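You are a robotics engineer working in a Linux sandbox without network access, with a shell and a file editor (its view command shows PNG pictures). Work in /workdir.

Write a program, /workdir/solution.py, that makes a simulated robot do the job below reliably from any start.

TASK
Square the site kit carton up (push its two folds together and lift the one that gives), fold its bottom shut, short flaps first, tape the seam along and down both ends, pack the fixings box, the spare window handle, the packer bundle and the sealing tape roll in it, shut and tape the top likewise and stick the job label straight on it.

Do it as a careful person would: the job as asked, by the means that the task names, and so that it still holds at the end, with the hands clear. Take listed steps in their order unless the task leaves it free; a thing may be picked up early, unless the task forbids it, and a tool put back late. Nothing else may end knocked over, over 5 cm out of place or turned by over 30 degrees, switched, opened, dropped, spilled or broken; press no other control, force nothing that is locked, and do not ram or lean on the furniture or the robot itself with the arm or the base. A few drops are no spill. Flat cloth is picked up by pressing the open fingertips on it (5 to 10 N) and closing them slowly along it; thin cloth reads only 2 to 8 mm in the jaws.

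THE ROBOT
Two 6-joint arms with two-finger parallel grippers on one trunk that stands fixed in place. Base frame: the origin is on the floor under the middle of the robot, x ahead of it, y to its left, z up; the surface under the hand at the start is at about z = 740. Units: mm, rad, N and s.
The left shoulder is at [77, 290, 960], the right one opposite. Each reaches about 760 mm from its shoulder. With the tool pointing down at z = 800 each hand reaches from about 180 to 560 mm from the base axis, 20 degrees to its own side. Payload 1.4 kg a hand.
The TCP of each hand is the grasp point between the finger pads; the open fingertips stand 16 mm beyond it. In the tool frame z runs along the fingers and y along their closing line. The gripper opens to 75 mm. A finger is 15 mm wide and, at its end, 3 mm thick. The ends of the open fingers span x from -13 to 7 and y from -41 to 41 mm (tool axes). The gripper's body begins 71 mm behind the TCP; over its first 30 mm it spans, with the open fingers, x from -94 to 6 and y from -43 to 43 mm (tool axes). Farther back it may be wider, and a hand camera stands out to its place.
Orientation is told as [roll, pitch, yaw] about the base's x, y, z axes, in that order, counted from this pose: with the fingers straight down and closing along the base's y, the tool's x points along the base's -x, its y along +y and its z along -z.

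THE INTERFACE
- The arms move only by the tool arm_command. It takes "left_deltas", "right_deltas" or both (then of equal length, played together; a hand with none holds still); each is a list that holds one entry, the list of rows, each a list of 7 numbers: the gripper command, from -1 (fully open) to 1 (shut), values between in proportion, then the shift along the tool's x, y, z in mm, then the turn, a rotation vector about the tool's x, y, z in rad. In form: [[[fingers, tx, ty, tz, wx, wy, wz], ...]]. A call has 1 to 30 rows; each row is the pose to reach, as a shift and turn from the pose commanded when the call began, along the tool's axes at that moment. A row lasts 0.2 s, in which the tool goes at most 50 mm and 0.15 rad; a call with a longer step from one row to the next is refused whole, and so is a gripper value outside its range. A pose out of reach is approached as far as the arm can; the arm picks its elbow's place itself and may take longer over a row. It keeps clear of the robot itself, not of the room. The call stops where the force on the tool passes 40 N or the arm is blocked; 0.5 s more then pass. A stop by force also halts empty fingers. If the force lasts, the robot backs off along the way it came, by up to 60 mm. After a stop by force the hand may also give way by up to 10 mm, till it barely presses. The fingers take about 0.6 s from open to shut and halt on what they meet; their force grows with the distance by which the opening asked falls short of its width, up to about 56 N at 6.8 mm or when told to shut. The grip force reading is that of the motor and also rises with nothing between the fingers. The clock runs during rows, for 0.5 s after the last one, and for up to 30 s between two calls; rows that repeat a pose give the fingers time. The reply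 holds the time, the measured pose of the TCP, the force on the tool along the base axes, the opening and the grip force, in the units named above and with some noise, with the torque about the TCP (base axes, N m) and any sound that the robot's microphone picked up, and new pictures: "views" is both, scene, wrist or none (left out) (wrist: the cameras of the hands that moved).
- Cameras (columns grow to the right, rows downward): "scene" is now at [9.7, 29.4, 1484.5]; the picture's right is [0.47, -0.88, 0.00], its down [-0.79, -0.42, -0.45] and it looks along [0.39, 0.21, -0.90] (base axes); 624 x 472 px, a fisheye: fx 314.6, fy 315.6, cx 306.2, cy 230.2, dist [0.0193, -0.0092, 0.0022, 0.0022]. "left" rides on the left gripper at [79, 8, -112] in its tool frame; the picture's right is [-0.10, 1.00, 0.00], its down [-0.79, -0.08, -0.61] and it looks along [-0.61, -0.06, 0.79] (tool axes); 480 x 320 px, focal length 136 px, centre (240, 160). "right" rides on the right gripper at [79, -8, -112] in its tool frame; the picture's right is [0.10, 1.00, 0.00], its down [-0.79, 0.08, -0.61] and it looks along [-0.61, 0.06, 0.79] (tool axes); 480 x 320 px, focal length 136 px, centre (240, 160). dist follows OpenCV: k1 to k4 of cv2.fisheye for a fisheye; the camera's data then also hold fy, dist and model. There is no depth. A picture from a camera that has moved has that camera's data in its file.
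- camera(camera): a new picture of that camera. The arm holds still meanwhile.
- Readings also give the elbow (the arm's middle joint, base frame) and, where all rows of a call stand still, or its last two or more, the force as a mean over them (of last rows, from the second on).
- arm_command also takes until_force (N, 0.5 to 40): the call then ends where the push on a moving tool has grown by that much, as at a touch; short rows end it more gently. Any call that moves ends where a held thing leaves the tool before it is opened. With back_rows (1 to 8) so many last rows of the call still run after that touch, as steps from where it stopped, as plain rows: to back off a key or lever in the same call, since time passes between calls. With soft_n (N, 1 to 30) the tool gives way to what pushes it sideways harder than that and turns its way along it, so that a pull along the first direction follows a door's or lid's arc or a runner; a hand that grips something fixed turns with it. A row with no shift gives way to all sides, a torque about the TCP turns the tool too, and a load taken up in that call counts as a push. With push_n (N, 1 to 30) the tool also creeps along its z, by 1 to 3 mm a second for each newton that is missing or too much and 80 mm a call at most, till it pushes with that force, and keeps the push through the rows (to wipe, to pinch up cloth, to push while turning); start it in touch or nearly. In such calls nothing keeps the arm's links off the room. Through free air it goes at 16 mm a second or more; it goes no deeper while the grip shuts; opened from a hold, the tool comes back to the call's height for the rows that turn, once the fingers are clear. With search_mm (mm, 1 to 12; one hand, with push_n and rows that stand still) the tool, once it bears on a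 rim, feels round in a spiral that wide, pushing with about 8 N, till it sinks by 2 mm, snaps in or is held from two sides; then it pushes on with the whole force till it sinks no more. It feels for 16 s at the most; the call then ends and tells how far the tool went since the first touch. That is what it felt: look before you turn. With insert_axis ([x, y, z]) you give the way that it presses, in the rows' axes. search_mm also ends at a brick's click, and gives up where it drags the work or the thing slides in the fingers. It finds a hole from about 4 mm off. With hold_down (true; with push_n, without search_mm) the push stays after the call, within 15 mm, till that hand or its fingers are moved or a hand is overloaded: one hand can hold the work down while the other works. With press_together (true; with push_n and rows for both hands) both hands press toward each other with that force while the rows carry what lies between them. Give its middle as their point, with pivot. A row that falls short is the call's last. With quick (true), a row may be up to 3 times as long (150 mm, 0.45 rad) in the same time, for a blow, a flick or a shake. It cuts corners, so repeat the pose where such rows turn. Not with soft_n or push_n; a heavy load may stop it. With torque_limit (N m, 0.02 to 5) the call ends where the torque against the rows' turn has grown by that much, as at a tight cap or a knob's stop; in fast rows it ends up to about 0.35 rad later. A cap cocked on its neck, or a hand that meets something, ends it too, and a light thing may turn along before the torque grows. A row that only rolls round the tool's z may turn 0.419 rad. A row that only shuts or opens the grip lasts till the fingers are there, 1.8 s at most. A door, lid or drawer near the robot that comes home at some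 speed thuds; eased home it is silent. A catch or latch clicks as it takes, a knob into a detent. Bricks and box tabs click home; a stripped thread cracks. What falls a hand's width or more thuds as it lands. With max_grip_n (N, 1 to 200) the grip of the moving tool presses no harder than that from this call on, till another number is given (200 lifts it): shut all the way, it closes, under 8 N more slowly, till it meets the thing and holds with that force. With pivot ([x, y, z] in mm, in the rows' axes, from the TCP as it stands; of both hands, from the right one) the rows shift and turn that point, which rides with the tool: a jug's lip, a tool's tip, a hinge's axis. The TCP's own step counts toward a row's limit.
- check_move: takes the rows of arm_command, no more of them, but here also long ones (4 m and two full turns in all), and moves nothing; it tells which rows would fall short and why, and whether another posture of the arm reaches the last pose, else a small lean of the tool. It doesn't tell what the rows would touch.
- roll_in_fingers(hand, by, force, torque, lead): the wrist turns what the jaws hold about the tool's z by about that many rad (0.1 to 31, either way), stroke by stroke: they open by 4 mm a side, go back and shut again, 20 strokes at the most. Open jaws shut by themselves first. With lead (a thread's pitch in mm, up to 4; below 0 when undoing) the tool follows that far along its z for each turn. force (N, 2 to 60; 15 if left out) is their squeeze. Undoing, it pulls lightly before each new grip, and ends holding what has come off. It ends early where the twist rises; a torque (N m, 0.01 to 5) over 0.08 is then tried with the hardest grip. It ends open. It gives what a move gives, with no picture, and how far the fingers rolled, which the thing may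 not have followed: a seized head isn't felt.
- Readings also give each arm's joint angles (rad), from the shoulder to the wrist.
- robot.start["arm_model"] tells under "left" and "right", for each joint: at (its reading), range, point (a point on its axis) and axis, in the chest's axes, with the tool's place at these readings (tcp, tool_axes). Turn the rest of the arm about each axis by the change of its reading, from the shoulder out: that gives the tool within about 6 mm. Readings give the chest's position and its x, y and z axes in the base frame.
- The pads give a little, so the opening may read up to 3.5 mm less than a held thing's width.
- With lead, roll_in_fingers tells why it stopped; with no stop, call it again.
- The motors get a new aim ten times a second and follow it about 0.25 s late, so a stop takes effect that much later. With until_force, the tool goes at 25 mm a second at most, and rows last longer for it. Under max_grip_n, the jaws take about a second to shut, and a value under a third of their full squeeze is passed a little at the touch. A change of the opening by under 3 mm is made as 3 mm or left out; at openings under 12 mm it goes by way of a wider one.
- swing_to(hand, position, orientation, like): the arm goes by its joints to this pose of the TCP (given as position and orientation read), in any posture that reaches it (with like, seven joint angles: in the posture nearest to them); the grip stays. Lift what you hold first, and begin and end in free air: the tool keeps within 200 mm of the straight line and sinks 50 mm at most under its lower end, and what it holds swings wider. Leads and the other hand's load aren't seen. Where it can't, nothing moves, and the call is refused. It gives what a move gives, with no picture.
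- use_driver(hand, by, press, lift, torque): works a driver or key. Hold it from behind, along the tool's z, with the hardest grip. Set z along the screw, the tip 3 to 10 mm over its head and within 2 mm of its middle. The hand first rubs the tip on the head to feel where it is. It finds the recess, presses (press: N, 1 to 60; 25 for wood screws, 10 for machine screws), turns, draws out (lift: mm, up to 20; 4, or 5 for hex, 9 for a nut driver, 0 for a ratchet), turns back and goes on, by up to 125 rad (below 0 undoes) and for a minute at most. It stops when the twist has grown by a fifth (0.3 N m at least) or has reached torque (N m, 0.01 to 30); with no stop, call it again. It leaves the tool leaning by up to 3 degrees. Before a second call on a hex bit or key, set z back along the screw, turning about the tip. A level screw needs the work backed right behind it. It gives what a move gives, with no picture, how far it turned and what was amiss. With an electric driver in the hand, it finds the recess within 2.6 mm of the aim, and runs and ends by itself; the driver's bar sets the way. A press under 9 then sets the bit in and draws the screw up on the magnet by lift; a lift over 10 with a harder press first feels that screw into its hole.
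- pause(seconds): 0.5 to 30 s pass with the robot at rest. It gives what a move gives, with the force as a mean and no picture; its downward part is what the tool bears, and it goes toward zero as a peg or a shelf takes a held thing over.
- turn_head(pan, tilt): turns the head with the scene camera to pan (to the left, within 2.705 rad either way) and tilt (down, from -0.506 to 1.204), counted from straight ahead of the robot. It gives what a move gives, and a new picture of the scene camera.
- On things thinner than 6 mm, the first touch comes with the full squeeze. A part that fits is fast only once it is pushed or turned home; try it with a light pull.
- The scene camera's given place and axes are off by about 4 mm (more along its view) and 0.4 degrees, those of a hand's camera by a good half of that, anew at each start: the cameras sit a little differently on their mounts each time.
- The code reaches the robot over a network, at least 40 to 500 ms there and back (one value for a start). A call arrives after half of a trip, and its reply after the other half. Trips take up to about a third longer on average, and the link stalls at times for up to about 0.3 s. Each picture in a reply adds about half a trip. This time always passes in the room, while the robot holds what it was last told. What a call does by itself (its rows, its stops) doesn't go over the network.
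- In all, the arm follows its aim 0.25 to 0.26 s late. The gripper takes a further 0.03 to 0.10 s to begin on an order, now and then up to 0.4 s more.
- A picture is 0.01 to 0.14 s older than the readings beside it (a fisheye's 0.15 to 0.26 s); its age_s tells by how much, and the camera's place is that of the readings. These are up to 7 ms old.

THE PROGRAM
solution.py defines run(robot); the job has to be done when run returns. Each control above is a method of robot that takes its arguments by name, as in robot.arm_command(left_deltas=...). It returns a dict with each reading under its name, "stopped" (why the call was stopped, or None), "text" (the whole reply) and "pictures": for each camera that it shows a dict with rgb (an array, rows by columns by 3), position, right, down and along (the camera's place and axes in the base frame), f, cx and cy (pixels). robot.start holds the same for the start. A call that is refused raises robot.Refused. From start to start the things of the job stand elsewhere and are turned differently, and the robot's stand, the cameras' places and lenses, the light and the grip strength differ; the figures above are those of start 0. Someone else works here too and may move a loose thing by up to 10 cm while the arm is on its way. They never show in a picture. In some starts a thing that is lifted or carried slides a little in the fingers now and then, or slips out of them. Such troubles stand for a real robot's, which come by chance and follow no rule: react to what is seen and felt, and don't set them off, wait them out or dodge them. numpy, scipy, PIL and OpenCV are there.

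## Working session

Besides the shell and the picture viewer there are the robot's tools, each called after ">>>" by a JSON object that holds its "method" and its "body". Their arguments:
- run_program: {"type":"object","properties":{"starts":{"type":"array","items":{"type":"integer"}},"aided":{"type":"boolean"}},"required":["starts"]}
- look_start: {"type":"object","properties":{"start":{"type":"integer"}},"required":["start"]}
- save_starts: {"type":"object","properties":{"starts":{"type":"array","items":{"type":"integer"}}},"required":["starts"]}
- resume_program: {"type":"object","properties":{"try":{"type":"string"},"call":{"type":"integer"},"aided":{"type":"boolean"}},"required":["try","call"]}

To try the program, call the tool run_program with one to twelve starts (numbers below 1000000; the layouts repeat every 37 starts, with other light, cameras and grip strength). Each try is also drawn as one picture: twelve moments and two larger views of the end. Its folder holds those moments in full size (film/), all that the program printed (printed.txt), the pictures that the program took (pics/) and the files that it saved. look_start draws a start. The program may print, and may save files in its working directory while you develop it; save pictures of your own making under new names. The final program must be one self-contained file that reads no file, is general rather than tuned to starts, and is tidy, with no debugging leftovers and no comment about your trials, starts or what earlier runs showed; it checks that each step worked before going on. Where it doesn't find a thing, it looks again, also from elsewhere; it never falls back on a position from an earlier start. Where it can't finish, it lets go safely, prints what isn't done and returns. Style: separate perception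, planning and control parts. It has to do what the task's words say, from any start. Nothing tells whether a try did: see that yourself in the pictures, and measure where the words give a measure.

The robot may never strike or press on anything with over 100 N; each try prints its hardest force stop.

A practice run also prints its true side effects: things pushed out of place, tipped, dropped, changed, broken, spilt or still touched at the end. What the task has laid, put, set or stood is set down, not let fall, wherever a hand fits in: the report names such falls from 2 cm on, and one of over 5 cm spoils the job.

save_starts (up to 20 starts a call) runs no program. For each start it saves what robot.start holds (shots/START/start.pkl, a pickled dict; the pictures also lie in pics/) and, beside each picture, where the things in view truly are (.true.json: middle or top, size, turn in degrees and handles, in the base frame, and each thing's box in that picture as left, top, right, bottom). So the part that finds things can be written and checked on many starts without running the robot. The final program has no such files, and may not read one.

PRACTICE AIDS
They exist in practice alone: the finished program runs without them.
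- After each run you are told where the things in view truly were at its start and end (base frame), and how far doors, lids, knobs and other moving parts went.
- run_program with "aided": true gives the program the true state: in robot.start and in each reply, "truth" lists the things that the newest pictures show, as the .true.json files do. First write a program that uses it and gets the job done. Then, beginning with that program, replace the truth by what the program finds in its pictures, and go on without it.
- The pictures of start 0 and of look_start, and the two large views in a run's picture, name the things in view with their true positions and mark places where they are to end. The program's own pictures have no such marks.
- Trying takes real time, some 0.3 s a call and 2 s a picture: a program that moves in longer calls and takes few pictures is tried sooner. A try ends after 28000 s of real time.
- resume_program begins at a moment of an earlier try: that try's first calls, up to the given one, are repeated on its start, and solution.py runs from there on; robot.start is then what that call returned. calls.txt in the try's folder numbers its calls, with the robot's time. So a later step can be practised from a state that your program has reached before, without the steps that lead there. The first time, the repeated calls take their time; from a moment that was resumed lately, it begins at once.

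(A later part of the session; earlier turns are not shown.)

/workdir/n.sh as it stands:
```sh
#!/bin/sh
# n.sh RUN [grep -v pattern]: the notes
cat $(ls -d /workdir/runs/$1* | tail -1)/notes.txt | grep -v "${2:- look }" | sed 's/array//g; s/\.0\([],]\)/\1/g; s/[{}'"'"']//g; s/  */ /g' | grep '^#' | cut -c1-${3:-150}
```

```bash
cd /workdir; cat prog/60_control.py prog/65_skills.py
```

```text
# --------------------------------------------------------------------------------------
# Control
# --------------------------------------------------------------------------------------

Load = namedtuple("Load", "weight centre balls")  # what a hand carries, in its tool's axes
NOTHING = Load(0.0, np.zeros(3), np.zeros((0, 4)))
Shortfall = namedtuple("Shortfall", "row why mm rad")


def expect(holds, complaint):
    if not holds:
        raise Trouble(complaint)


def paced(start, goal, step, turn):
    """Rows that take the hands from some poses to others, in steps and turns no longer than these."""
    count = math.ceil(max(max(np.linalg.norm(goal[hand].p - start[hand].p) / step,
                              np.linalg.norm(turn_between(start[hand].R, goal[hand].R)) / turn, 1)
                          for hand in goal))
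    return [{hand: blend(start[hand], goal[hand], n / count) for hand in goal} for n in range(1, count + 1)]


def shortfalls(reply):
    found = {hand: re.search(r"row (\d+): ([^;]*); short by ([\d.]+) mm and ([\d.]+) rad", str(reply[key]))
             for hand in SIDE for key in reply if f"{hand} hand out of reach" in key}
    return {hand: Shortfall(int(match[1]), match[2], float(match[3]), float(match[4]))
            for hand, match in found.items() if match}


def stopped_at(start, goal, short):
    """Where a hand is left on its way from one row to the next."""
    whole = np.linalg.norm(goal.p - start.p) + 200 * np.linalg.norm(turn_between(start.R, goal.R))
    return blend(goal, start, min(1.0, (short.mm + 200 * short.rad) / max(whole, 1.0)))


class Arms:
    """Moves the hands to true poses, making up for their errors and for their softness."""

    def __init__(self, robot):
        self.robot = robot
        self.reply = robot.start
        self.calibration = {hand: Calibration.of(np.zeros(15)) for hand in SIDE}
        self.told = {hand: self.read(hand) for hand in SIDE}
        self.asked = {hand: min(self.opening(hand), WIDE_OPEN) for hand in SIDE}
        self.load = dict.fromkeys(SIDE, NOTHING)
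        self.trim = {hand: np.zeros(3) for hand in SIDE}
        self.unsure = set(SIDE)  # hands whose commanded pose is not known exactly
        self.heard = ""

    def read(self, hand):
        turn = Rotation.from_euler("xyz", self.reply[hand + "_orientation"]).as_matrix()
        return Pose(np.array(self.reply[hand + "_position"], float), turn @ TOOL_DOWN)

    def opening(self, hand):
        return float(self.reply[hand + "_opening"])

    def joints(self, hand):
        return inverse(hand, self.read(hand))

    def pose(self, hand):
        return self.calibration[hand].tool(hand, self.joints(hand))

    def tip(self, hand):
        return point(self.pose(hand), *FINGERTIP)

    def on_tool(self, hand):
        return np.vstack([self.load[hand].balls, hand_balls(max(self.opening(hand), 0.0))])

    def balls(self, hand):
        return arm_balls(hand, inverse(hand, self.pose(hand)), self.on_tool(hand))

    def sag(self, hand, pose):
        weight, centre, _ = self.load[hand]
        return give(hand, inverse(hand, pose), point(pose, *centre)) @ (weight * UP)

    def felt(self, hand, at):
        """The force that the tool puts on something at a point, from how its joints give way."""
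        pose = self.pose(hand)
        bent = inverse(hand, self.told[hand]) - self.joints(hand) - self.sag(hand, pose)
        return np.linalg.lstsq(give(hand, inverse(hand, pose), at) / FRICTION[:, None],
                               bent / FRICTION, rcond=None)[0]

    def order(self, hand, aim):
        """The pose to command for an aim. If it lay too far off, the arm would count as blocked."""
        q = self.calibration[hand].readings(hand, Pose(aim.pose.p + self.trim[hand], aim.pose.R))
        bend = give(hand, inverse(hand, aim.pose), aim.point) @ aim.force
        lag = np.linalg.norm(forward(hand, q + bend).p - forward(hand, q).p)
        bend *= min(1.0, (45 + 4.2 * np.linalg.norm(aim.force)) / max(lag, 1.0))
        return forward(hand, within_limits(q + self.sag(hand, aim.pose) + bend))

    def row(self, hand, pose):
        p, R = self.told[hand]
        return [1 - 2 * self.asked[hand] / WIDE_OPEN, *(R.T @ (pose.p - p)).tolist(),
                *turn_between(R, pose.R).tolist()]

    def play(self, rows, **options):
        """A row that falls short ends its call. If that is by little, the rest are played on."""
        while rows:
            rows = [dict(self.told), *(row for last, goal in zip([self.told, *rows], rows)
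                                       for row in paced(last, goal, 48.0, 0.145))]
            self.reply = self.robot.arm_command(**options, **{
                hand + "_deltas": [[self.row(hand, row[hand]) for row in rows[1:31]]] for hand in rows[1]})
            self.heard += " " + str(self.reply.get("heard") or "")
            if self.reply["stopped"]:
                self.told, self.unsure = {hand: self.read(hand) for hand in SIDE}, set(SIDE)
                raise Trouble(self.reply["stopped"])
            shorts = shortfalls(self.reply)
            last = min((short.row for short in shorts.values()), default=len(rows[1:31]))
            self.told.update(rows[last])
            for hand, short in shorts.items():
                note('short',hand,short)
                self.told[hand] = stopped_at(rows[last - 1][hand], rows[last][hand], short)
                self.unsure.add(hand)
            for hand, short in shorts.items():
                expect(short.mm < 20 and short.rad < 0.1, f"the {hand} hand falls short ({short.why})")
            rows = rows[last + 1:]

    def move(self, step=20.0, turn=0.1, stay=0, **paths):
        """Takes each hand through its list of aims, in straight lines and in step with the other."""
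        last, rows = self.told, []
        for k in range(max(len(path) for path in paths.values())):
            goal = {hand: self.order(hand, path[min(k, len(path) - 1)]) for hand, path in paths.items()}
            rows += [{hand: reachable(hand, pose) for hand, pose in row.items()}
                     for row in paced(last, goal, step, turn)]
            last = goal
        self.play(rows + rows[-1:] * stay)

    def reached(self, hand, aim):
        """Where the point of the tool is that the aim is about."""
        return point(self.pose(hand), *aim.pose.R.T @ (aim.point - aim.pose.p))

    def settle(self, hand, aim, tries=4, tolerance=1.5, against=None, step=6.0):
        """Goes to an aim and trims out what friction leaves, but not along the way it pushes."""
        against = unit(aim.force) if aim.force.any() else against
        for _ in range(tries):
            self.move(step, 0.05, 1, **{hand: [aim]})
            miss = aim.point - self.reached(hand, aim)
            if against is not None:
                miss -= (miss @ against) * against
            if np.linalg.norm(miss) < tolerance:
                break
            self.trim[hand] = np.clip(self.trim[hand] + np.clip(0.6 * miss, -6, 6), -25, 25)
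        return self.reached(hand, aim)

    def feel(self, hand, aim, way, far, step=4.0):
        """Steps from an aim along a way until the tool, once under way, no longer follows.
        Gives where that is."""
        last, gains = self.reached(hand, aim), []
        for distance in np.arange(8, far + 20, step):
            here = self.settle(hand, aim.shifted(distance * way), 1, 0.0, way)
            gains.append((here - last) @ way / step)
            if max(gains[-2:]) < 0.3 and max(gains) > 0.6:
                return here
            last = here
        raise Trouble(f"the {hand} hand feels nothing where it should")

    def wait(self, seconds):
        self.reply = self.robot.pause(seconds=seconds)

    def relax(self):
        """Stops pushing."""
        for hand in SIDE:
            self.trim[hand] = np.zeros(3)
        self.move(8.0, **{hand: [Aim(self.pose(hand))] for hand in SIDE})

    def back_off(self, hand):
        """Draws a hand back along its fingers and a little up, as far as it can go."""
        p, R = self.pose(hand)
        with contextlib.suppress(Trouble):
            self.move(8.0, **{hand: [Aim(Pose(p + up * UP - back * R[:, 2], R)) for up, back in ((15, 5), (20, 45))]})

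    def fingers(self, force=200.0, **openings):
        if any(abs(self.asked[hand] - opening) > 1 for hand, opening in openings.items()):
            self.asked.update(openings)
            self.play([{hand: self.told[hand] for hand in openings}] * 7, max_grip_n=force)

    def travel(self, hand, goal, boxes):
        """Goes by the joints to a pose, keeping clear of the boxes and of the other arm."""
        self.trim[hand] = np.zeros(3)
        if hand in self.unsure:
            with contextlib.suppress(self.robot.Refused):
                self.swing(hand, self.pose(hand))
        here = within_limits(inverse(hand, self.pose(hand)))
        way = route(hand, here, within_limits(inverse(hand, goal)), self.on_tool(hand), boxes,
                    self.balls(OTHER[hand]))
        if way is None:
            raise Trouble(f"the {hand} hand finds no free way")
        path = []
        for q in way:
            count = int(np.abs(q - here).max() / 0.11) + 2
            shares = [*np.linspace(0, 1, count + 1)[1:-1], 1 - 0.4 / count, 1]
            path += [Aim(forward(hand, here + (q - here) * share)) for share in shares]
            here = q
        self.move(25.0 if self.load[hand].weight else 45.0, 0.14, 1, **{hand: path})

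    def swing(self, hand, goal):
        """Lets the robot find the way, which also makes the commanded pose known exactly."""
        pose = self.order(hand, Aim(goal))
        self.reply = self.robot.swing_to(
            hand=hand, position=pose.p.tolist(), like=np.insert(inverse(hand, pose), 2, 0.0).tolist(),
            orientation=Rotation.from_matrix(pose.R @ TOOL_DOWN).as_euler("xyz").tolist())
        self.told[hand] = pose
        self.unsure.discard(hand)

    def at_rest(self, hand):
        return np.linalg.norm(self.pose(hand).p - resting(hand).p) < 40

    def rest(self, boxes, hands=tuple(SIDE)):
        for hand in hands:
            if not self.at_rest(hand):
                self.travel(hand, resting(hand), boxes)


class Eyes:
    """Takes pictures, with the cameras' places set right."""

    AHEAD = -0.12

    def __init__(self, robot, arms):
        self.robot, self.arms = robot, arms
        self.tints, self.pan, self.head_error, self.bench = {}, None, BASE, None

    def take(self, name):
        data = self.robot.camera(camera=name)["pictures"][name]
        camera = Camera.of(data)
        balls = np.vstack([self.arms.balls(hand) for hand in SIDE])
        given = camera.pose
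        if name in SIDE:
            camera.pose = compose(compose(self.arms.pose(name), seen_from(self.arms.read(name), given)),
                                  self.arms.calibration[name].mount)
        away = np.linalg.norm(balls[:, :3] - camera.pose.p, axis=1) > balls[:, 3] + 60
        picture = Picture(data["rgb"], camera, balls[away], self.tints.get(name), self.bench)
        self.tints[name] = picture.tint
        return picture, given

    def wrist(self, hand):
        return self.take(hand)[0]

    def sighting(self, hand):
        picture, given = self.take(hand)
        return picture, self.arms.joints(hand), seen_from(self.arms.read(hand), given)

    def head(self, pan=AHEAD):
        if pan != self.pan:
            self.robot.turn_head(pan=pan, tilt=1.05)
            self.pan = pan
        picture, given = self.take("scene")
        picture.camera = picture.camera.at(compose(given, self.head_error))
        return picture

    def find_bench(self):
        """Finds the bench, and by it the head camera's error."""
        self.head_error, self.bench = BASE, None
        for pan in (self.AHEAD, -0.5, 0.3):
            picture = self.head(pan)
            given = picture.camera.pose
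            bench, fit = fit_bench(picture)
            if fits(fit):
                self.head_error, self.bench = seen_from(given, picture.camera.pose), bench
                return bench
        raise Trouble("the bench is not seen")


class Skills:
    """The motions that touch things. Each begins with the hands at its first aims, in free air."""

    def __init__(self, arms):
        self.arms = arms

    def miss(self, paths):
        """How far the worse hand is from the end of its path."""
        return max(np.linalg.norm(self.arms.reached(hand, path[-1]) - path[-1].point)
                   for hand, path in paths.items())

    def follow(self, paths, step=6.0, stay=0):
        self.arms.move(step, 0.06, stay, **paths)
        note('follow',{h:(self.arms.reached(h,p[-1])-p[-1].point).round().tolist() for h,p in paths.items()})
        return self.miss(paths)

    def holds(self, hand):
        return self.arms.asked[hand] == 0 and self.arms.opening(hand) > 9

    def grip(self, hand, thing, grasp):
        arms, grip, pose = self.arms, GRIPS[thing.kind], compose(thing.frame, grasp)
        for height, tries in ((50, 1), (43, 1), (36, 1), (22, 1), (10, 1), (0, 2)):
            over = arms.settle(hand, Aim(above(pose, height)), tries, tries - 1.0, step=8)[2] - pose.p[2] - height
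            expect(height > 10 or over < 11, f"the fingers land on the {thing.kind.name}")
        arms.fingers(grip.force, **{hand: 0.0})
        note('grip',thing.kind.name,arms.opening(hand),arms.pose(hand).p-pose.p)
        expect(self.holds(hand) and arms.opening(hand) < grip.width + 12 + 10 * lean_of(grasp),
               f"the {thing.kind.name} is not in the jaws")
        middle = seen_from(grasp, Pose(np.array([15.0 * (thing.kind is GUN), 0, 15]), np.eye(3))).p
        arms.load[hand] = Load(grip.weight, middle, carried(thing, grasp))

    def lift(self, hand, height):
        pose = self.arms.pose(hand)
        self.arms.move(6.0, stay=1, **{hand: [Aim(raised(pose, 15))]})
        self.arms.move(12.0, stay=1, **{hand: [Aim(above(pose, height))]})

    def slide(self, hand, thing, grasp, spot):
        """Moves a gripped thing along the bench, which bears half of its weight."""
        arms = self.arms
        arms.load[hand] = arms.load[hand]._replace(weight=arms.load[hand].weight / 2)
        path = [Aim(compose(pose_of(between(thing.spot, spot, share)), grasp)) for share in np.linspace(0, 1, 9)]
        self.follow({hand: path}, 8, 1)
        arms.settle(hand, path[-1], 6, 4.0, UP)
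        arms.load[hand] = NOTHING
        arms.trim[hand] = np.zeros(3)
        arms.move(4.0, stay=1, **{hand: [Aim(arms.pose(hand))]})
        arms.fingers(**{hand: jaws_for(thing.kind, grasp)})
        arms.move(10.0, **{hand: [Aim(above(arms.pose(hand), HOVER))]})

    def lower(self, hand, pose, height):
        """Lowers a held thing to a pose and hands its weight over. Gives how far it stays above."""
        arms, load = self.arms, self.arms.load[hand]
        arms.settle(hand, Aim(above(pose, height)), 3)
        arms.trim[hand][2] = 0.0
< truncated lines 318-329 >
...       arms = self.arms
        for n, leeway in enumerate((14, 14, 44)):
            place = Pose(pose.p + n * np.array(aside), pose.R)
            if self.lower(hand, place, height) < leeway:
                break
            note('caught',arms.pose(hand).p-pose.p)
        else:
            arms.move(10.0, **{hand: [Aim(above(place, height))]})
            raise Trouble(f"what the {hand} hand holds does not go down")
        note('set',arms.opening(hand),arms.pose(hand).p-pose.p)
        arms.fingers(**{hand: arms.opening(hand) + (8 if height > HOVER else 18)})
        arms.load[hand] = NOTHING
        arms.move(10.0, **{hand: [Aim(above(place, height))]})

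    def drag(self, drag):
        def paths(spots, up=0.0, down=0.0):
            return {press.hand: [pressing_on(press, spot, up, down) for spot in spots] for press in drag.presses}

        start, down = drag.thing.spot, 11.0 if drag.thing.kind is GUN else 7.0 if is_flat(drag.thing) else 4.0
        self.follow(paths([start], 6))
        self.follow(paths([start], 0, down), stay=1)
        self.follow(paths([between(start, drag.spot, share) for share in np.linspace(0, 1, 9)], 0, down), 8)
        for _ in range(2):
            for hand, (aim,) in paths([drag.spot]).items():
                self.arms.trim[hand] += np.clip(aim.point - self.arms.reached(hand, aim), -15, 15) * (1, 1, 0)
            self.follow(paths([drag.spot], 0, down), stay=1)
        self.arms.trim = {hand: np.zeros(3) for hand in SIDE}
        self.follow(paths([drag.spot], 0, down))
        self.follow(paths([drag.spot], 40), 10)

    def push_folds_together(self, frame):
        """Gives the places, in the flat carton's frame, where the fingertips meet its folds."""
        def tips():
            return {hand: seen_from(frame, Pose(self.arms.tip(hand), frame.R)).p for hand in SIDE}

        def at(places, out, push, down):
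            return {hand: [at_fold(hand, frame, places[hand] - SIDE[hand] * out * X, push, down)] for hand in SIDE}

        self.follow(at({hand: fold + 2 * UP for hand, fold in FLAT_FOLDS.items()}, 18, 0, 3), 8)
        self.follow(at({hand: FLAT_FOLDS[hand] + tip * UP for hand, tip in tips().items()}, -10, 3, 1.5), 4)
        met = tips()
        note('folds',met)
        expect(abs(met["right"][0] - met["left"][0] - LENGTH - WIDTH - 8) < 22, "the fingertips miss the folds")
        self.follow({hand: [opening_up(hand, frame, met[hand], 0)] for hand in SIDE}, 5)
        return tips()

    def open_up(self, lying):
        """Lifts the fold that gives, and takes it past square because the card springs back.
        Till its new creases give way the carton rises like a plank, and is pushed harder."""
        def through(first, last, harder=0.0):
            self.follow(both(lambda hand, angle: opening_up(hand, frame, starts[hand], angle, harder),
                             np.linspace(first, last, 2 + int(abs(last - first) / 5))), stay=2 * (last < 70))

        def flat():
            note('span',np.linalg.norm(self.arms.tip("right") - self.arms.tip("left")))
            return np.linalg.norm(self.arms.tip("right") - self.arms.tip("left")) > LENGTH + WIDTH - 22

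        frame, angle = lying.frame, lying.angles[0]
        starts = FLAT_FOLDS
        if is_flat(lying):
            starts = self.push_folds_together(frame)
            through(0, 60)
            angle = 60
            for harder in (3, 7, 11, 15, 19):
                if not flat():
                    break
                through(68, 68, harder)
            if flat():
                through(60, 0)
                raise Trouble("the carton stays flat")
        through(angle, 100)
        through(100, 143)
        self.arms.wait(8)
        back = [opening_up("right", frame, starts["right"], angle) for angle in (130, 110, 100)]
        self.follow({"right": back[:2] + [Aim(raised(back[2].pose, 55))]}, 10)

    def reach_flap(self, hand, before, at):
        for aim in (before, at):
            self.arms.settle(hand, Aim(aim.pose), 3)

    def pinch_flap(self, hand):
        self.arms.fingers(25.0, **{hand: 0.0})
        note('pinch',self.arms.opening(hand))
        expect(1 < self.arms.opening(hand) < 15, "the flap is not in the jaws")

    def crease(self, crease, carton, start):
        def path(angles, down):
            return {crease.hand: [creasing(crease, carton, angle, 0, down) for angle in angles]}

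        self.reach_flap(crease.hand, creasing(crease, carton, start, 50), creasing(crease, carton, start))
        self.pinch_flap(crease.hand)
        self.follow(path([start], 6), 4, 1)
        self.follow(path(np.linspace(start, CREASED, 9), 6), 4, 5)
        self.follow(path(np.linspace(CREASED, CREASE_REST, 5), 4), 5)
        self.follow(path([CREASE_REST], 0), 5)
        self.arms.fingers(**{crease.hand: 40.0})
        self.follow({crease.hand: [creasing(crease, carton, CREASE_REST, 60)]}, 8)

    def move_by_the_flap(self, hold):
        """Slanted jaws would break the flap's crease, so they first lift it into line with them."""
        def path(first, last, count):
            return {"left": [by_the_flap(hold, share, 0, CARTON_WEIGHT * np.clip(min(10 * share - 2, 8 - 10 * share), 0, 1))
                             for share in np.linspace(first, last, count)]}

        arms, in_line = self.arms, 0.0
        self.reach_flap("left", by_the_flap(hold, 0, 50), by_the_flap(hold, 0))
        for lifted in range(7, hold.slant - 8, 7):
            arms.fingers(25.0, left=10 + 0.7 * (hold.slant + 7 - lifted))
            arms.trim["left"][2] = max(arms.trim["left"][2], 6)
            in_line = np.interp(lifted, 90 - np.array(TIPPED[1]), TIPPED[0])
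            arms.settle("left", by_the_flap(hold, in_line), 3, 5.0)
            note('cage',lifted,arms.opening('left'),arms.pose('left').p-by_the_flap(hold,in_line).pose.p)
        self.pinch_flap("left")
        arms.trim["left"] /= 2
        self.follow(path(in_line, 1, 21), 8, 2)
        self.arms.fingers(left=40.0)
        self.follow({"left": [by_the_flap(hold, 1, 60)]}, 8)

    def shift(self, hold):
        """Takes the carton between the fingertips and sets it down where the hold ends."""
        def spread():
            return np.linalg.norm(self.arms.tip("left") - self.arms.tip("right")) - 2 * hold.half

        self.follow(both(lambda hand, force: swinging(hand, hold, 0, force), (0, SQUEEZE)), 5, 1)
        for first, last in ((0, 0.3), (0.3, 0.7), (0.7, 1)):
            note('spread',spread())
            expect(abs(spread()) < 25, "the carton is not between the fingertips")
            self.follow(both(lambda hand, share: swinging(hand, hold, share, SQUEEZE),
                             np.linspace(first, last, 7)), 8, 2 * (last > 0.5))
        self.follow({hand: [swinging(hand, hold, 1), beside(hand, hold, True)] for hand in SIDE})

    def bend_flaps(self, on_flap, carton, angles, seconds):
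        """Takes a pair of flaps through some angles, each hand pushing square on its flap and as
        hard as that needs, and keeps them so while the creases set. Tells whether they went all the way."""
        def reached(hand, angle):
            tip = self.arms.reached(hand, on_flap(hand, carton, angle))
            return min(angle + np.arange(-30, 16),
                       key=lambda tried: np.linalg.norm(on_flap(hand, carton, tried).point - tip))

        pushes, bent, back = dict.fromkeys(SIDE, 2.5), dict.fromkeys(SIDE, angles[0]), []
        for angle in angles:
            for _ in range(6):
                self.follow({hand: [on_flap(hand, carton, angle)._replace(
                    force=on_flap(hand, carton, min(bent[hand], angle), pushes[hand]).force)] for hand in SIDE}, 4, 1)
                for hand in SIDE:
                    bent[hand] = reached(hand, angle)
                    pushes[hand] = np.clip(pushes[hand] + np.clip((angle - bent[hand]) / 7, -1.5, 1.5), 1.5, 10)
                note('bend',angle,np.array(list(pushes.values())),np.array([angle-bent[h] for h in SIDE]))
                if angle - min(bent.values()) < 6:
                    break
            back.insert(0, angle - 10)
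            astray = self.miss(both(lambda hand, angle: on_flap(hand, carton, angle), [angle])) > 24
            if astray:
                break
        else:
            self.arms.wait(seconds)
        self.follow(both(lambda hand, angle: on_flap(hand, carton, angle, gap=18),
                         [angle for angle in back if angle > 0.25 * back[0]] or [0]), 8)
        return not astray

    def hold_shut(self, carton, hold):
        self.follow({"left": [hold(carton, 20, 4), hold(carton, 0, 18)]}, stay=1)
        return self.arms.reached("left", hold(carton))[2] - hold(carton).point[2]

    def peel_label(self, pinch, frame):
        """Jaws that meet more than the label have caught the feeder's lip, and take it shorter."""
        arms, hand = self.arms, pinch.hand
        arms.settle(hand, pinching(pinch, frame, *LABEL_PEEL[0], back=35), 3)
        for back in (0, 7, 14):
            arms.fingers(**{hand: 32.0})
            arms.settle(hand, pinching(pinch, frame, *LABEL_PEEL[0], back=back), 3)
            arms.fingers(**{hand: 0.0})
            note('label pinch',arms.opening(hand))
            if arms.opening(hand) < 1.5:
                return self.follow({hand: [pinching(pinch, frame, *way, back=back) for way in LABEL_PEEL]}, 4)
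        raise Trouble("the jaws catch the label's feeder")

    def press_label(self, hand, carton, label, x):
        """From above and in one spot, because wiping would drag the carton."""
        self.follow({hand: [on_label(hand, carton, label, x, 22)]}, 10, 1)
        self.follow({hand: [on_label(hand, carton, label, x, 0, 6)]}, stay=2)

    def let_label_go(self, pinch, target):
        self.arms.fingers(**{pinch.hand: 8.0})
        self.follow({pinch.hand: [pinching(pinch, target, *LABEL_LAY[-1], back=55)]}, 3)


class Taping:
    """Runs the gun's roller over a carton. Where its faces are is felt with the gun itself."""

    END, TOP = TO_END + ROLLER_RADIUS, CARD + ROLLER_RADIUS  # where the roller's middle runs
    PRESS = 7.0
    YIELD = 1.25  # how far the roller reads to be past a wall, in mm for each newton of the push

    def __init__(self, arms, carton):
        self.arms, self.carton = arms, carton
        self.error, self.sunk = np.zeros(3), 0.0

    def aim(self, x, y, z, slope, force=NO_FORCE):
        return with_roller(self.carton, self.error + (x, y, self.TOP + z), slope, force)

    def go(self, x, z, slope, force=NO_FORCE, y=0.0, tries=1):
        aim = self.aim(x, y, z, slope, force)
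        here = self.arms.settle("right", aim, tries, 2.0 if tries > 1 else 0.0)
        miss = (here - aim.point) @ rim(self.carton).R
        note('tape',np.array([x,y,z,slope]),force,'miss',rim(self.carton).R.T@(here-aim.point),'F',rim(self.carton).R.T@self.arms.felt('right',here),self.arms.reply.get('heard') or '')
        return miss

    def feel(self, x, z, slope, way, y=0.0, gap=20.0):
        """Finds the face that the roller should meet at a place, coming along a way."""
        start, R = np.array([x, y, z]) - gap * way, rim(self.carton).R
        self.go(start[0], start[2], slope, y=start[1], tries=3)
        met = self.arms.feel("right", self.aim(*start, slope), R @ way, gap + 25)
        error = (met - self.aim(x, y, z, slope).point) @ R @ way
        note('felt',way,error)
        self.error += error * way

    def lean(self, x, z, slope, way, forces):
        for force in forces:
            self.go(x, z, slope, force * way)

    def find_carton(self, boxes):
        slope, side = slope_at_side(self.carton), -TO_SIDE - ROLLER[2]
        self.arms.travel("right", (self.aim(80, side - 30, 20, slope) if slope else self.aim(85, 0, 45, 85)).pose, boxes)
        if slope:
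            self.feel(80, -40, slope, Y, side, 25)
            self.error -= 2 * Y
            self.go(80, -40, slope, y=side - 20)
            self.go(80, 30, slope, y=side - 20)
        self.feel(85, 0, 85, -UP)
        self.go(85, 15, 85)
        self.go(self.END + 25, 15, 85)
        self.feel(self.END, -60, 88, -X, gap=25)

    def up_the_far_end(self):
        for press in (self.PRESS, self.PRESS + 2):
            self.arms.heard = ""
            self.lean(self.END, -60, 88, -X, (2, 4.5, press))
            for z in (-50, -40, -32, -25, -20):
                miss = self.go(self.END, z, 88, -press * X)
            self.error[0] += miss[0] + self.YIELD * press
            self.lean(self.END, -20, 88, -X, (3, 0))
            if "rip" in self.arms.heard:
                break
            self.go(self.END + 12, -60, 88, tries=2)
        else:
            raise Trouble("the tape does not take hold")

    def over_the_far_edge(self):
        """The roller has to bear close to the edge, and starts again farther in if it runs off."""
        def bears(x, press):
            ahead, _, up = self.go(x, 0, 85, press * np.array([-0.06, 0, -1]))
            return x + ahead < self.END - 13 and up > -8

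        self.go(self.END + 4, 4, 86)
        for x in self.END - np.array([22, 27, 33]):
            self.go(x, 4, 85, tries=4)
            if all(bears(x, press) for press in (2, 4, 5.5, self.PRESS)):
                return self.along_the_seam((36, 50))
            self.arms.trim["right"] = np.zeros(3)
            self.go(self.END + 6, 0, 85)
            self.go(self.END + 6, 14, 85)
        raise Trouble("the roller runs off the carton's edge")

    def along_the_seam(self, distances=(70, 95, 120, 145, 170, 195, 209, 218, 225)):
        """Gives how far the roller has dropped over the near edge, if it got there early."""
        sunk = []
        for x in self.END - np.array(distances):
            sunk.append(self.go(x, 0, seam_slope(x), -self.PRESS * UP)[2])
            if x < 50 - self.END and sunk[-1] < sunk[-2] - 10:
                self.sunk = sunk[-2]
                return sunk[-2] - sunk[-1]
        self.sunk = sunk[-1]
        return 0.0

    def down_the_near_end(self, dropped):
        slope, first = seam_slope(-self.END), -np.clip(dropped, 20, 40)
        self.error[2] += self.sunk
        if not dropped:
            self.lean(self.END - 225, 0, slope, -UP, (3, 0))
            self.go(-self.END - 11, 2, slope)
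        self.feel(-self.END, first, slope, X)
        self.lean(-self.END, first - 1, slope, X, (1.5, 3, 5, self.PRESS))
        for z in np.linspace(first, -60, 5)[1:]:
            self.go(-self.END, z, slope, self.PRESS * X)

    def cut(self):
        """Tilts the blade into the tape."""
        self.arms.heard = ""
        for slope in range(48, 74, 5):
            self.go(-self.END, -60, slope, 5 * X)
            if "snap" in self.arms.heard:
                break
        self.lean(-self.END, -60, slope, X, (2, 0))
        self.go(-self.END - 30, -50, 50)
        with contextlib.suppress(Trouble):
            self.go(-self.END - 30, -50, 50, y=-70)
        return "snap" in self.arms.heard
```

```bash
cd /workdir; cat tmp/sq2.py | head -40; cat tmp/h3.py; ./n.sh 084_start412 | grep -E "look|shift|TROUBLE|==|step" | tail -32 | cut -c1-220
```

```text
exec(open('/workdir/tmp/h3.py').read())
def state(r,k=2):
    ck=CK(r,k); j=ck['job']; return Planner(j['bench'],dict(j['things']))
def show(P,c,xs,ys,yaws):
    boxes=P.obstacles('carton'); x0=max(355,int(P.front)+55)
    for yaw in yaws:
      for x in xs:
        o=''
        for y in ys:
            t=c.moved(Spot(x,y,yaw)); tube=Thing(LYING,Spot(*point(t.frame,-42,0,0)[:2],yaw),(90.,))
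            m=[merit(squaring_paths(t),boxes,room=15),P.standing_room(t._replace(angles=(125.,)),10),P.passage(tube,FlapHold(tube,ACROSS._replace(x=x0),1,0,0)),fit_flap_hold(tube,ASLANT,boxes).merit]
            m.append(P.drag(c,t.spot).merit)
            o+=' | %d '%y+' '.join('%4.1f'%np.clip(v,-9,9) for v in m)
        print(yaw,x,o)
if __name__=='__main__':
  for r,s in (('378',(378,-227,-69)),('401',(355,-74,-69)),('398',(384,-194,-102))):
    P=state('083_start'+r,1); c=P.things['carton'].moved(Spot(*s)); P.things['carton']=c
    print(r,'front %.0f'%P.front,np.round(P.things['label feeder'].spot),np.round(P.things['tape gun'].spot),'squaring/room/passage/hold/drag')
    show(P,c,(355,380),(-150,-190,-225,-260),(-70,-85,-100))
exec(open('/workdir/tmp/h2.py').read())
_s=open('/workdir/prog/90_dev.py').read(); exec(_s[:_s.index('class Spy')])
def note(*a): pass
say=print
def RUN(r): return sorted(glob.glob('/workdir/runs/%s*'%r))[-1]
class Lazy(dict):
    def __missing__(s,k): return cv2.imdecode(s['png'],1) if k=='rgb' else None
def PICS(r):
    import os
    if not os.path.exists(RUN(r)+'/pics.bin'): return LOG(r)['pics']
    o=[]; f=open(RUN(r)+'/pics.bin','rb')
    while f.peek(1): o.append(Lazy(pickle.load(f)))
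    return o
def P3(e):
    p=Picture(e['rgb'],fancy(e['camera']),e['balls'],e['tint'],fancy(e['bench'])); return p
def TT(e): return {t['name'].replace('site kit carton ',''):t for t in e['truth'] or []}
def CK(r,k): return fancy(pickle.load(open(RUN(r)+'/ck_%d.pkl'%k,'rb')))
#540 TROUBLE stopped in row 9 (left hand): the held thing left the tool; the commanded pose is now the measured one
#570 == 8 pack the fixings box cpu 7.54 clock 1420.40
#596 == 9 pack the window handle cpu 1.11 clock 1483.20
#646 == 10 pack the packer bundle cpu 3.77 clock 1586.60
#674 == 11 pack the sealing tape roll cpu 1.02 clock 1647.20
#677 shift 1.00 [375. -20. -22.4] (0, left: 65, right: 95)
#690 shift 1.05 [450 -60 -24] (0, left: 65, right: 50)
#736 == 12 fold the top short flaps cpu 2.86 clock 1837.10
#742 shift 0.88 [405 -20 -24] (0, left: 65, right: 65)
#754 shift 0.90 [405 -20 -24] (0, left: 65, right: 65)
#765 shift 0.90 [405 -20 -24] (0, left: 65, right: 65)
#776 shift 0.90 [405 -20 -24] (0, left: 65, right: 65)
#787 shift 0.89 [405 -20 -24] (0, left: 65, right: 65)
#795 TROUBLE the carton does not get to its place
#800 shift 0.90 [405 -20 -24] (0, left: 65, right: 65)
#811 shift 0.91 [405 -20 -24] (0, left: 65, right: 65)
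#822 shift 0.92 [405 -20 -24] (0, left: 65, right: 65)
#833 shift 0.91 [405 -20 -24] (0, left: 65, right: 65)
#844 shift 0.91 [405 -20 -24] (0, left: 65, right: 65)
#852 TROUBLE the carton does not get to its place
#857 shift 0.92 [405 -20 -24] (0, left: 65, right: 65)
#868 shift 0.92 [405 -20 -24] (0, left: 65, right: 65)
#879 shift 0.91 [405 -20 -24] (0, left: 65, right: 65)
#890 shift 0.91 [405 -20 -24] (0, left: 65, right: 65)
#901 shift 0.91 [405 -20 -24] (0, left: 65, right: 65)
#909 TROUBLE the carton does not get to its place
#914 shift 0.88 [405 -20 -24] (0, left: 65, right: 65)
#925 shift 0.91 [405 -20 -24] (0, left: 65, right: 65)
#936 shift 0.90 [405 -20 -24] (0, left: 65, right: 65)
#947 shift 0.92 [405 -20 -24] (0, left: 65, right: 65)
#958 shift 0.91 [405 -20 -24] (0, left: 65, right: 65)
#966 TROUBLE the carton does not get to its place
```

```bash
cd /workdir; cat prog/45_moves.py
```

```text
# --------------------------------------------------------------------------------------
# Planning: how the hands work on the things
# --------------------------------------------------------------------------------------

NO_FORCE = np.zeros(3)


class Aim(namedtuple("Aim", "pose force at", defaults=[NO_FORCE, None])):
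    """A pose of the tool in which it pushes with a force at a point, by default at the TCP."""

    @property
    def point(self):
        return self.pose.p if self.at is None else self.at

    def shifted(self, by):
        return Aim(Pose(self.pose.p + by, self.pose.R), self.force, self.point + by)


def touching(frame, place, along, closing, force=NO_FORCE, contact=FINGERTIP):
    """The aim that brings a point of the tool to a place; all but that point are in the frame."""
    R, at = frame.R @ tool_axes(along, closing), point(frame, *place)
    return Aim(Pose(at - R @ contact, R), frame.R @ force, at)


def both(aim, values):
    """A path for each hand, with one aim for each of the values."""
    return {hand: [aim(hand, value) for value in values] for hand in SIDE}


# Squaring up: the left fingertips stop the fold that stays, the right ones lift the other.

FLAT_FOLDS = {"left": -LENGTH / 2 * X, "right": (LENGTH / 2 + WIDTH) * X}


def at_fold(hand, frame, place, push=0.0, down=0.0):
    s = SIDE[hand]
    return touching(frame, place, leaning(35 if s > 0 else -12, 6), -X, (s * push, 0, -down))


def before_fold(hand, lying):
    angle = 0 if hand == "left" or is_flat(lying) else lying.angles[0]
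    aim = opening_up(hand, lying.frame, FLAT_FOLDS[hand] - 22 * SIDE[hand] * X, angle)
    return Aim(raised(aim.pose, 0 if angle else 50))


def opening_up(hand, frame, start, angle, harder=0.0):
    """The aim when the walls stand at an angle; start is where the fingertips met their fold.
    Against a harder push the left fingertips brace themselves on the bench."""
    def by_angle(*pairs):
        return np.interp(angle, pairs[::2], pairs[1::2])

    wall, normal = np.array([cos(angle), 0, sin(angle)]), np.array([-sin(angle), 0, cos(angle)])
    force = by_angle(0, 1, 55, 4) * normal - by_angle(0, 16, 10, 15, 30, 9, 60, 6, 105, 5, 145, 2) * wall
    if hand == "right":
        return touching(frame, start + WIDTH * (wall - X),
                        leaning(by_angle(30, -12, 100, 25), by_angle(30, 6, 100, 24)), -X,
                        force - harder * unit(LENGTH * X + WIDTH * wall),
                        FINGERTIP + by_angle(20, 0, 70, 20) * np.array([0, 0.42, -1]))
    return touching(frame, start + max(angle - 100, 0) * np.array([-4, 0, 2.5]),
                    leaning(by_angle(40, 35, 90, 50), 7), -X,
                    (harder / 3 - force[0], 0, -4 - harder) if angle <= 100 else NO_FORCE)


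# Moving the open carton, which a squeeze would skew: the left hand pinches a long bottom flap,
# turned in the flap's plane. A lying carton is tipped over its far edge, which stays on the bench
# but for the middle of the way; with little room behind, it is drawn nearer from the start.
# A hand that can't come level with the flap starts at a slant.

FlapHold = namedtuple("FlapHold", "carton spot side turn slant drawn")
TIPPED = (0, 0.25, 0.75, 1), (90, 60, 22, 0)  # degrees still to go, at some shares of the way


def tipped_by_the_flap(hold, share):
    """At a share of the way: the frame in the carton's middle, its level axes, and the degrees to go."""
    start, lying = hold.carton.spot, hold.carton.kind is LYING
    if lying:
        start = Spot(*point(hold.carton.frame, WIDTH * cos(hold.carton.angles[0]), TO_FLAP_EDGES + TO_SIDE, 0)[:2],
                     start.yaw)
    to_go = np.interp(share, *TIPPED) * lying
    nearer, across = (between(start, hold.spot, np.interp(share, during, (0, 1)))
                      for during in ((0 if hold.drawn else 0.3, 0.6), (0.36, 0.69)))
    level = pose_of(across._replace(x=nearer.x), TABLE + np.interp(share, (0.25, 0.35, 0.65, 0.75), (0, 25, 25, 0)))
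    middle = point(level, *about_x(to_go) @ (0, TO_SIDE, TO_FLAP_EDGES) - TO_SIDE * Y)
    return Pose(middle, level.R @ about_x(to_go)), level.R, to_go


def by_the_flap(hold, share, back=0.0, weight=0.0):
    """The aim at a share of the way from where the carton lies or stands to standing at the spot."""
    middle, level, to_go = tipped_by_the_flap(hold, share)
    slanted = level @ about_x(min(to_go, 90 - hold.slant))
    pinched = point(middle, 0, hold.side * (WIDTH + CARD) / 2, HEIGHT / 2 + FLAP - 20)
    return Aim(Pose(pinched + back * slanted @ UP, slanted @ tool_axes(leaning(hold.turn, 0), Y)),
               weight * UP, middle.p)


# Turning over and carrying: the carton hangs between the two shut grippers' tips and swings
# about them. A pivot is a frame between the tips, with its y axis towards the left hand.

Hold = namedtuple("Hold", "start end half lift sweep pitches", defaults=[0.0, None])
CARTON_WEIGHT, SQUEEZE = 2.0, 8.5
SWEEP = 60.0  # how far the tools pitch along with a carton that swings


def clamping(hand, pivot, half, pitch, squeeze=0.0, bear=0.0):
    s = SIDE[hand]
    return touching(pivot, s * half * Y, (cos(pitch), -0.85 * s, -sin(pitch)), Y, (0, -s * squeeze, bear))


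def pivot_on_its_way(hold, share):
    top = hold.end.p[2] + hold.lift
    pivot = blend(hold.start, hold.end, np.interp(share, (0.1 if hold.sweep else 0.14, 0.75), (0, 1)))
    pivot.p[2] = np.interp(share, (0, 0.5 if hold.sweep else 0.15, 0.75, 1),
                           (hold.start.p[2], top, top, hold.end.p[2]))
    return pivot


def swinging(hand, hold, share, squeeze=0.0):
    """The aim at a share of the way from lifting the carton to setting it down."""
    pitch = hold.pitches[hand] + np.interp(share, (0.1, 0.7), (0, hold.sweep))
    return clamping(hand, pivot_on_its_way(hold, share), hold.half, pitch, squeeze,
                    np.interp(share, (0, 0.1, 0.9, 1), (0, 1, 1, -1)) * CARTON_WEIGHT / 2 * (squeeze > 0))


def carton_on_its_way(carton, hold, share):
    """The box that the carton fills at a share of the way, with either kind of hold."""
    if isinstance(hold, FlapHold):
        middle = tipped_by_the_flap(hold, share)[0]
        return Box(middle.p, middle.R, np.array([TO_END, TO_SIDE, TO_FLAP_EDGES]))
    box, (p, R) = carton.boxes()[0], pivot_on_its_way(hold, share)
    swung = Pose(p, R @ about_y(min(180 * share, 90) if hold.sweep else 0))
    return Box(*compose(swung, seen_from(hold.start, Pose(box.centre, box.axes))), box.half)


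def beside(hand, hold, at_end=False):
    """A fingertip's width from the carton, before the hold or after it."""
    return clamping(hand, hold[at_end], hold.half + 28, hold.pitches[hand] + at_end * hold.sweep)


def pivot_in(thing, place, turn=0.0):
    return compose(thing.frame, Pose(np.array(place, float), about_z(turn)))


BALANCE = 12.0  # from the walls' middle towards the open flaps, once the bottom is shut


def tipping_on_end(carton, spot):
    return Hold(pivot_in(carton, (-70, 0, TO_FLAP_EDGES - BALANCE)),
                pivot_in(Thing(ON_END, spot), (-BALANCE, 0, TO_END + 70)),
                TO_SIDE, 41.0, SWEEP)


def tipping_upright(carton, spot):
    lever = BALANCE + 32
    return Hold(pivot_in(carton, (-lever, 0, TO_END)), pose_of(spot, TABLE + TO_SHUT_FACE + lever),
                TO_SIDE, 68.0, SWEEP)


def carrying(carton, spot, by_ends=False, lift=10.0):
    """The upright carton, which may be packed, is slid."""
    place = (-BALANCE, 0, TO_END + 30) if carton.kind is ON_END else (0, 0, WALL_MIDDLE[carton.kind] + 25)
    turn = 90 if by_ends else 0
    return Hold(pivot_in(carton, place, turn), pivot_in(carton.moved(spot), place, turn),
                TO_END if by_ends else TO_SIDE, 0.0 if carton.kind is UPRIGHT else lift)


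# Folding the flaps, both of a pair at once so that the pushes cancel out.

OVERBEND = {UPSIDE_DOWN: 150.0, UPRIGHT: 142.0}  # the short flaps spring back by two fifths of this


def on_short_flap(hand, carton, angle, push=0.0, gap=0.0):
    """The open tube stands across, so that the pads' ends can push: they don't slide, which
    would let it skew. Later the left hand has the near flap, the right hand the far one."""
    end, share = -SIDE[hand] * X, min(angle / 135, 1)
    along, face = flap_axes(end, angle)
    place = (LENGTH / 2 * end + (SHORT_HINGE - HEIGHT / 2) * UP + (CARD + 1.5 + gap) * face
             + (np.interp(angle, (45, 120), (58, 47)) - gap * np.interp(angle, (40, 90), (0, 0.8))) * along)
    if carton.kind is UPSIDE_DOWN:
        tilt = np.interp(angle, (0, 60, 150), (38, 30, 12))
        return touching(rim(carton), place - 28 * Y, leaning(SIDE[hand] * tilt, 5), -X, -push * face)
    if hand == "left":
        return touching(rim(carton), place, leaning(40 - 23 * share, 0), Y, -push * face,
                        (-9, 0, 16))
    return touching(rim(carton), place + 22 * min(2 * share, 1) * Y, leaning(-10 * share, 35 - 11 * share),
                    heading(180 + 45 * share), -push * face)


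# A long flap's new crease is stiff and then gives way suddenly, so that the carton would slide
# off between two pushes. Each is first broken by a hand that pinches the flap and bears down.

Crease = namedtuple("Crease", "hand side turn")
CREASED, CREASE_REST, LONG_FLAP_REST = 48.0, 22.0, 53.0


def creasing(crease, carton, angle, back=0.0, down=0.0):
    along, face = flap_axes(crease.side * Y, angle)
    place = crease.side * WIDTH / 2 * Y + CARD / 2 * face + (FLAP - 20 + back) * along
    aim = touching(rim(carton), place, sin(crease.turn) * X - cos(crease.turn) * along,
                   crease.side * face, contact=np.zeros(3))
    return Aim(aim.pose, -down * UP, rim(carton).p)


def on_long_flap(hand, carton, angle, push=0.0, gap=0.0):
    side = SIDE[hand] * Y
    along, face = flap_axes(side, angle)
    place = WIDTH / 2 * side - 10 * X + (CARD + 1.5 + gap) * face + np.interp(angle, (30, 90), (58, 55)) * along
    return touching(rim(carton), place, leaning(20, -SIDE[hand] * 35), Y, -push * face)


def astride_seam(carton, up=0.0, down=0.0):
    """The left hand's open fingertips, one on each long flap."""
    return touching(rim(carton), (0, 0, CARD + up), leaning(45, 0), Y, -down * UP, (5, 0, 16))


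def beside_seam(carton, up=0.0, down=0.0):
    return touching(rim(carton), (0, 52, CARD + up), leaning(10, -50), Y, -down * UP)


# Taping: the gun's roller runs up the far end, along the seam and down the near end.

ROLLER, ROLLER_RADIUS = np.array([141.5, -50.5, 29.0]), 12.0
TAPING_GRASP = Pose(np.array([-55.0, -16.5, 26.0]), tool_axes(leaning(15, 0), -Y))


def with_roller(carton, place, slope, force=NO_FORCE):
    """The roller's middle at a place in the rim's frame, the handle at a slope above the seam."""
    nose = np.array([cos(slope), 0, -sin(slope)])
    gun = np.array([nose, cross(-Y, nose), -Y]).T
    tool = compose(Pose(np.array(place, float) - gun @ ROLLER, gun), TAPING_GRASP)
    return Aim(compose(rim(carton), tool), rim(carton).R @ force, point(rim(carton), *place))


def seam_slope(x):
    return float(np.interp(x, (-55, 78), (43, 84)))


# Picking things up. For each: its width, where it may be gripped along it, the middle of its
# section there, how far the fingertips stay above its base, how far the jaws may lean, the hardest
# grip that it takes, and its weight.

Grip = namedtuple("Grip", "width xs y z above lean force weight")
GRIPS = {FIXINGS: Grip(50.0, (0, -18, 18, -36, 36), 0.0, 16.0, 7.0, 16.0, 20.0, 1.5),
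         HANDLE: Grip(13.0, (18, 36, 52), -7.0, 9.0, 3.0, 24.0, 45.0, 1.5),
         BUNDLE: Grip(29.0, (0, -18, 18, -34, 34), 0.0, 12.0, 7.0, 18.0, 25.0, 0.6),
         ROLL: Grip(54.0, (0,), 0.0, 10.0, 6.0, 0.0, 18.0, 0.4),
         GUN: Grip(23.0, (-62,), -16.5, 29.0, 10.0, 45.0, 200.0, 5.3)}
HOVER = 60.0


def lean_of(pose):
    """The sine of the angle between the jaws' closing line and the level."""
    return abs(pose.R[2, 1])


def is_slid(kind, grasp):
    """The gun would swing in a leaning grip, so then it stays on the bench."""
    return kind is GUN and lean_of(grasp) > 0.1


def jaws_for(kind, grasp):
    return min(GRIPS[kind].width + 22 + 30 * lean_of(grasp), WIDE_OPEN)


def above(pose, height):
    """Over a pose. Low down, leaning jaws back off so that what lies between them stays clear.
    High up, a tool that points straight down is pitched out to spare the wrist."""
    if height <= HOVER:
        way = UP - pose.R[2, 1] * pose.R[:, 1]
        return Pose(pose.p + height * way / way[2], pose.R)
    pitch = np.interp(height, (HOVER, 150), (0, 16)) if abs(pose.R[2, 0]) < 0.1 else 0
    return Pose(pose.p + height * UP, pose.R @ about_y(-pitch))


@functools.cache
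def grasps(kind, loose=False):
    """Poses of the tool in a thing's frame, the most upright and central first. Loose ones
    reach farther, but the thing may shift as the jaws close."""
    grip, found = GRIPS[kind], []
    tilts = (0, -15, 15, -30, 30, -45, 45, -60, 60) if loose else (0, -9, 9, -18, 18, -28, 28, -40, 40)
    leans = np.linspace(-grip.lean, grip.lean, 2 * math.ceil(grip.lean / 12) + 1) if loose else (0,)
    for tilt, lean in sorted(itertools.product(tilts, leans), key=lambda pair: abs(pair[0]) + 3 * abs(pair[1])):
        for x, turn in itertools.product(grip.xs, (0, 180)):
            R = about_x(lean) @ about_y(tilt) @ about_z(turn) @ TOOL_DOWN
            tips = np.array([(edge, side * (grip.width / 2 + 5), 16) for edge in (-13, 7) for side in (-1, 1)])
            z = grip.above - (tips @ R[2]).min()
            found.append(Pose(np.array([x, grip.y - (z - grip.z) * sin(lean) / cos(lean), z]), R))
    other_parts = Thing(kind, Spot(0, 0, 0)).boxes()[1:] if kind is GUN else []
    return [grasp for grasp in found
            if gap_to_boxes(carried_by(raised(grasp, TABLE), hand_balls(45.0)), other_parts) > -7]


# What lies in the carton has to stay below or between the swings of the short flaps. For each
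# thing: places along the carton, the place across it, the height above its floor, and the step
# across that takes it away from what it is likeliest to catch on.

FLOOR = 2 * CARD + 0.5
Berth = namedtuple("Berth", "xs across height aside")
BERTHS = {FIXINGS: Berth((0,), -32, 0, 3), HANDLE: Berth((-25, -16), 22, 0, 5),
          BUNDLE: Berth((40, 46), 46, 0, -3), ROLL: Berth((0, 8, -8), -22, 32, 4)}


def berths(carton, kind):
    """Frames for setting a thing down, tipped so that the gripper leans away from the flap."""
    xs, across, height, _ = BERTHS[kind]
    return [compose(carton.frame, Pose(np.array([x, across, FLOOR + height + GRIPS[kind].width / 2 * sin(lean)]),
                                       about_x(math.copysign(lean, across))))
            for lean in ((0,) if kind is HANDLE else (8, 12, 16)) for x in xs]


# Dragging: shut fingertips press on a thing, pitched away from the shoulder, and slide it.

Press = namedtuple("Press", "hand place pitch roll")


def pressing_on(press, spot, up=0.0, down=0.0):
    place = point(pose_of(spot), *press.place) + up * UP
    out = heading(bearing(place - shoulder(press.hand)))
    return touching(BASE, place, sin(press.pitch) * out - cos(press.pitch) * UP, press.roll * out, -down * UP)


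def press_places(thing, spot):
    """Where hands may press on a thing: both on the lying carton, so that it can be turned."""
    if thing.kind is GUN:
        return [{hand: (31.5, 7, 55)} for hand in ("right", "left")]
    if thing.kind is not LYING:
        grip, top = GRIPS[thing.kind], max(points[:, 2].max() for _, points in thing.kind.build())
        return [{hand: (x, grip.y, top)} for hand in SIDE for x in grip.xs]
    if not is_flat(thing):
        middle = np.mean(folds(thing.angles[0])[1::2], axis=0) + CARD * UP
        return [{hand: middle - SIDE[hand] * half * X for hand in SIDE} for half in (85, 65)]
    yaw, middle = (thing.spot.yaw + spot.yaw) / 2, np.array([WIDTH / 2, 0, 2 * CARD])
    return [{hand: np.clip(middle + SIDE[hand] * half * heading(90 - yaw + skew) - nearer * heading(-yaw),
                           (-95, -105, 0), (245, 105, 9)) for hand in SIDE}
            for half, nearer, skew in ((125, 0, 0), (150, 20, 0), (165, 40, 10), (165, 40, 25), (125, 40, -20))]


# Labelling: one hand pinches the label's free end and lays it, the other presses it on.

Pinch = namedtuple("Pinch", "hand turn roll place")
LABEL_PEEL = ((0, 0, 10), (0, 16, 10), (7, 46, 10), (7, 96, 10))  # along, up, tilt
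LABEL_LAY = ((9, 80, 5), (9, 45, 5), (6, 30, 12), (2, 16, 20), (0, 8, 26))


def label_frame(feeder):
    return pose_of(feeder.spot, TABLE + FEEDER_HEIGHT)


# On either long flap, half way along it, and either way round, in the rim's frame.
LABEL_PLACES = [Pose(np.array([0, y, CARD]), about_z(yaw)) for y in (33, -33) for yaw in (0, 180)]


def pinching(pinch, frame, x, up, tilt, back=0.0):
    """The jaws above and below the free end of a label that would lie in that frame."""
    along = cos(tilt) * heading(pinch.turn) - sin(tilt) * UP
    place = np.array([x - LABEL_LENGTH / 2 - 4, -22 * sin(pinch.turn), up]) - back * along
    return touching(frame, place, along, pinch.roll * UP, contact=np.zeros(3))


def on_label(hand, carton, label, x, up=0.0, down=0.0):
    place = rim(carton).R.T @ (point(label, x, 0, up) - rim(carton).p)
    return touching(rim(carton), place, leaning(8, -35 * SIDE[hand]), Y, -down * UP)
```

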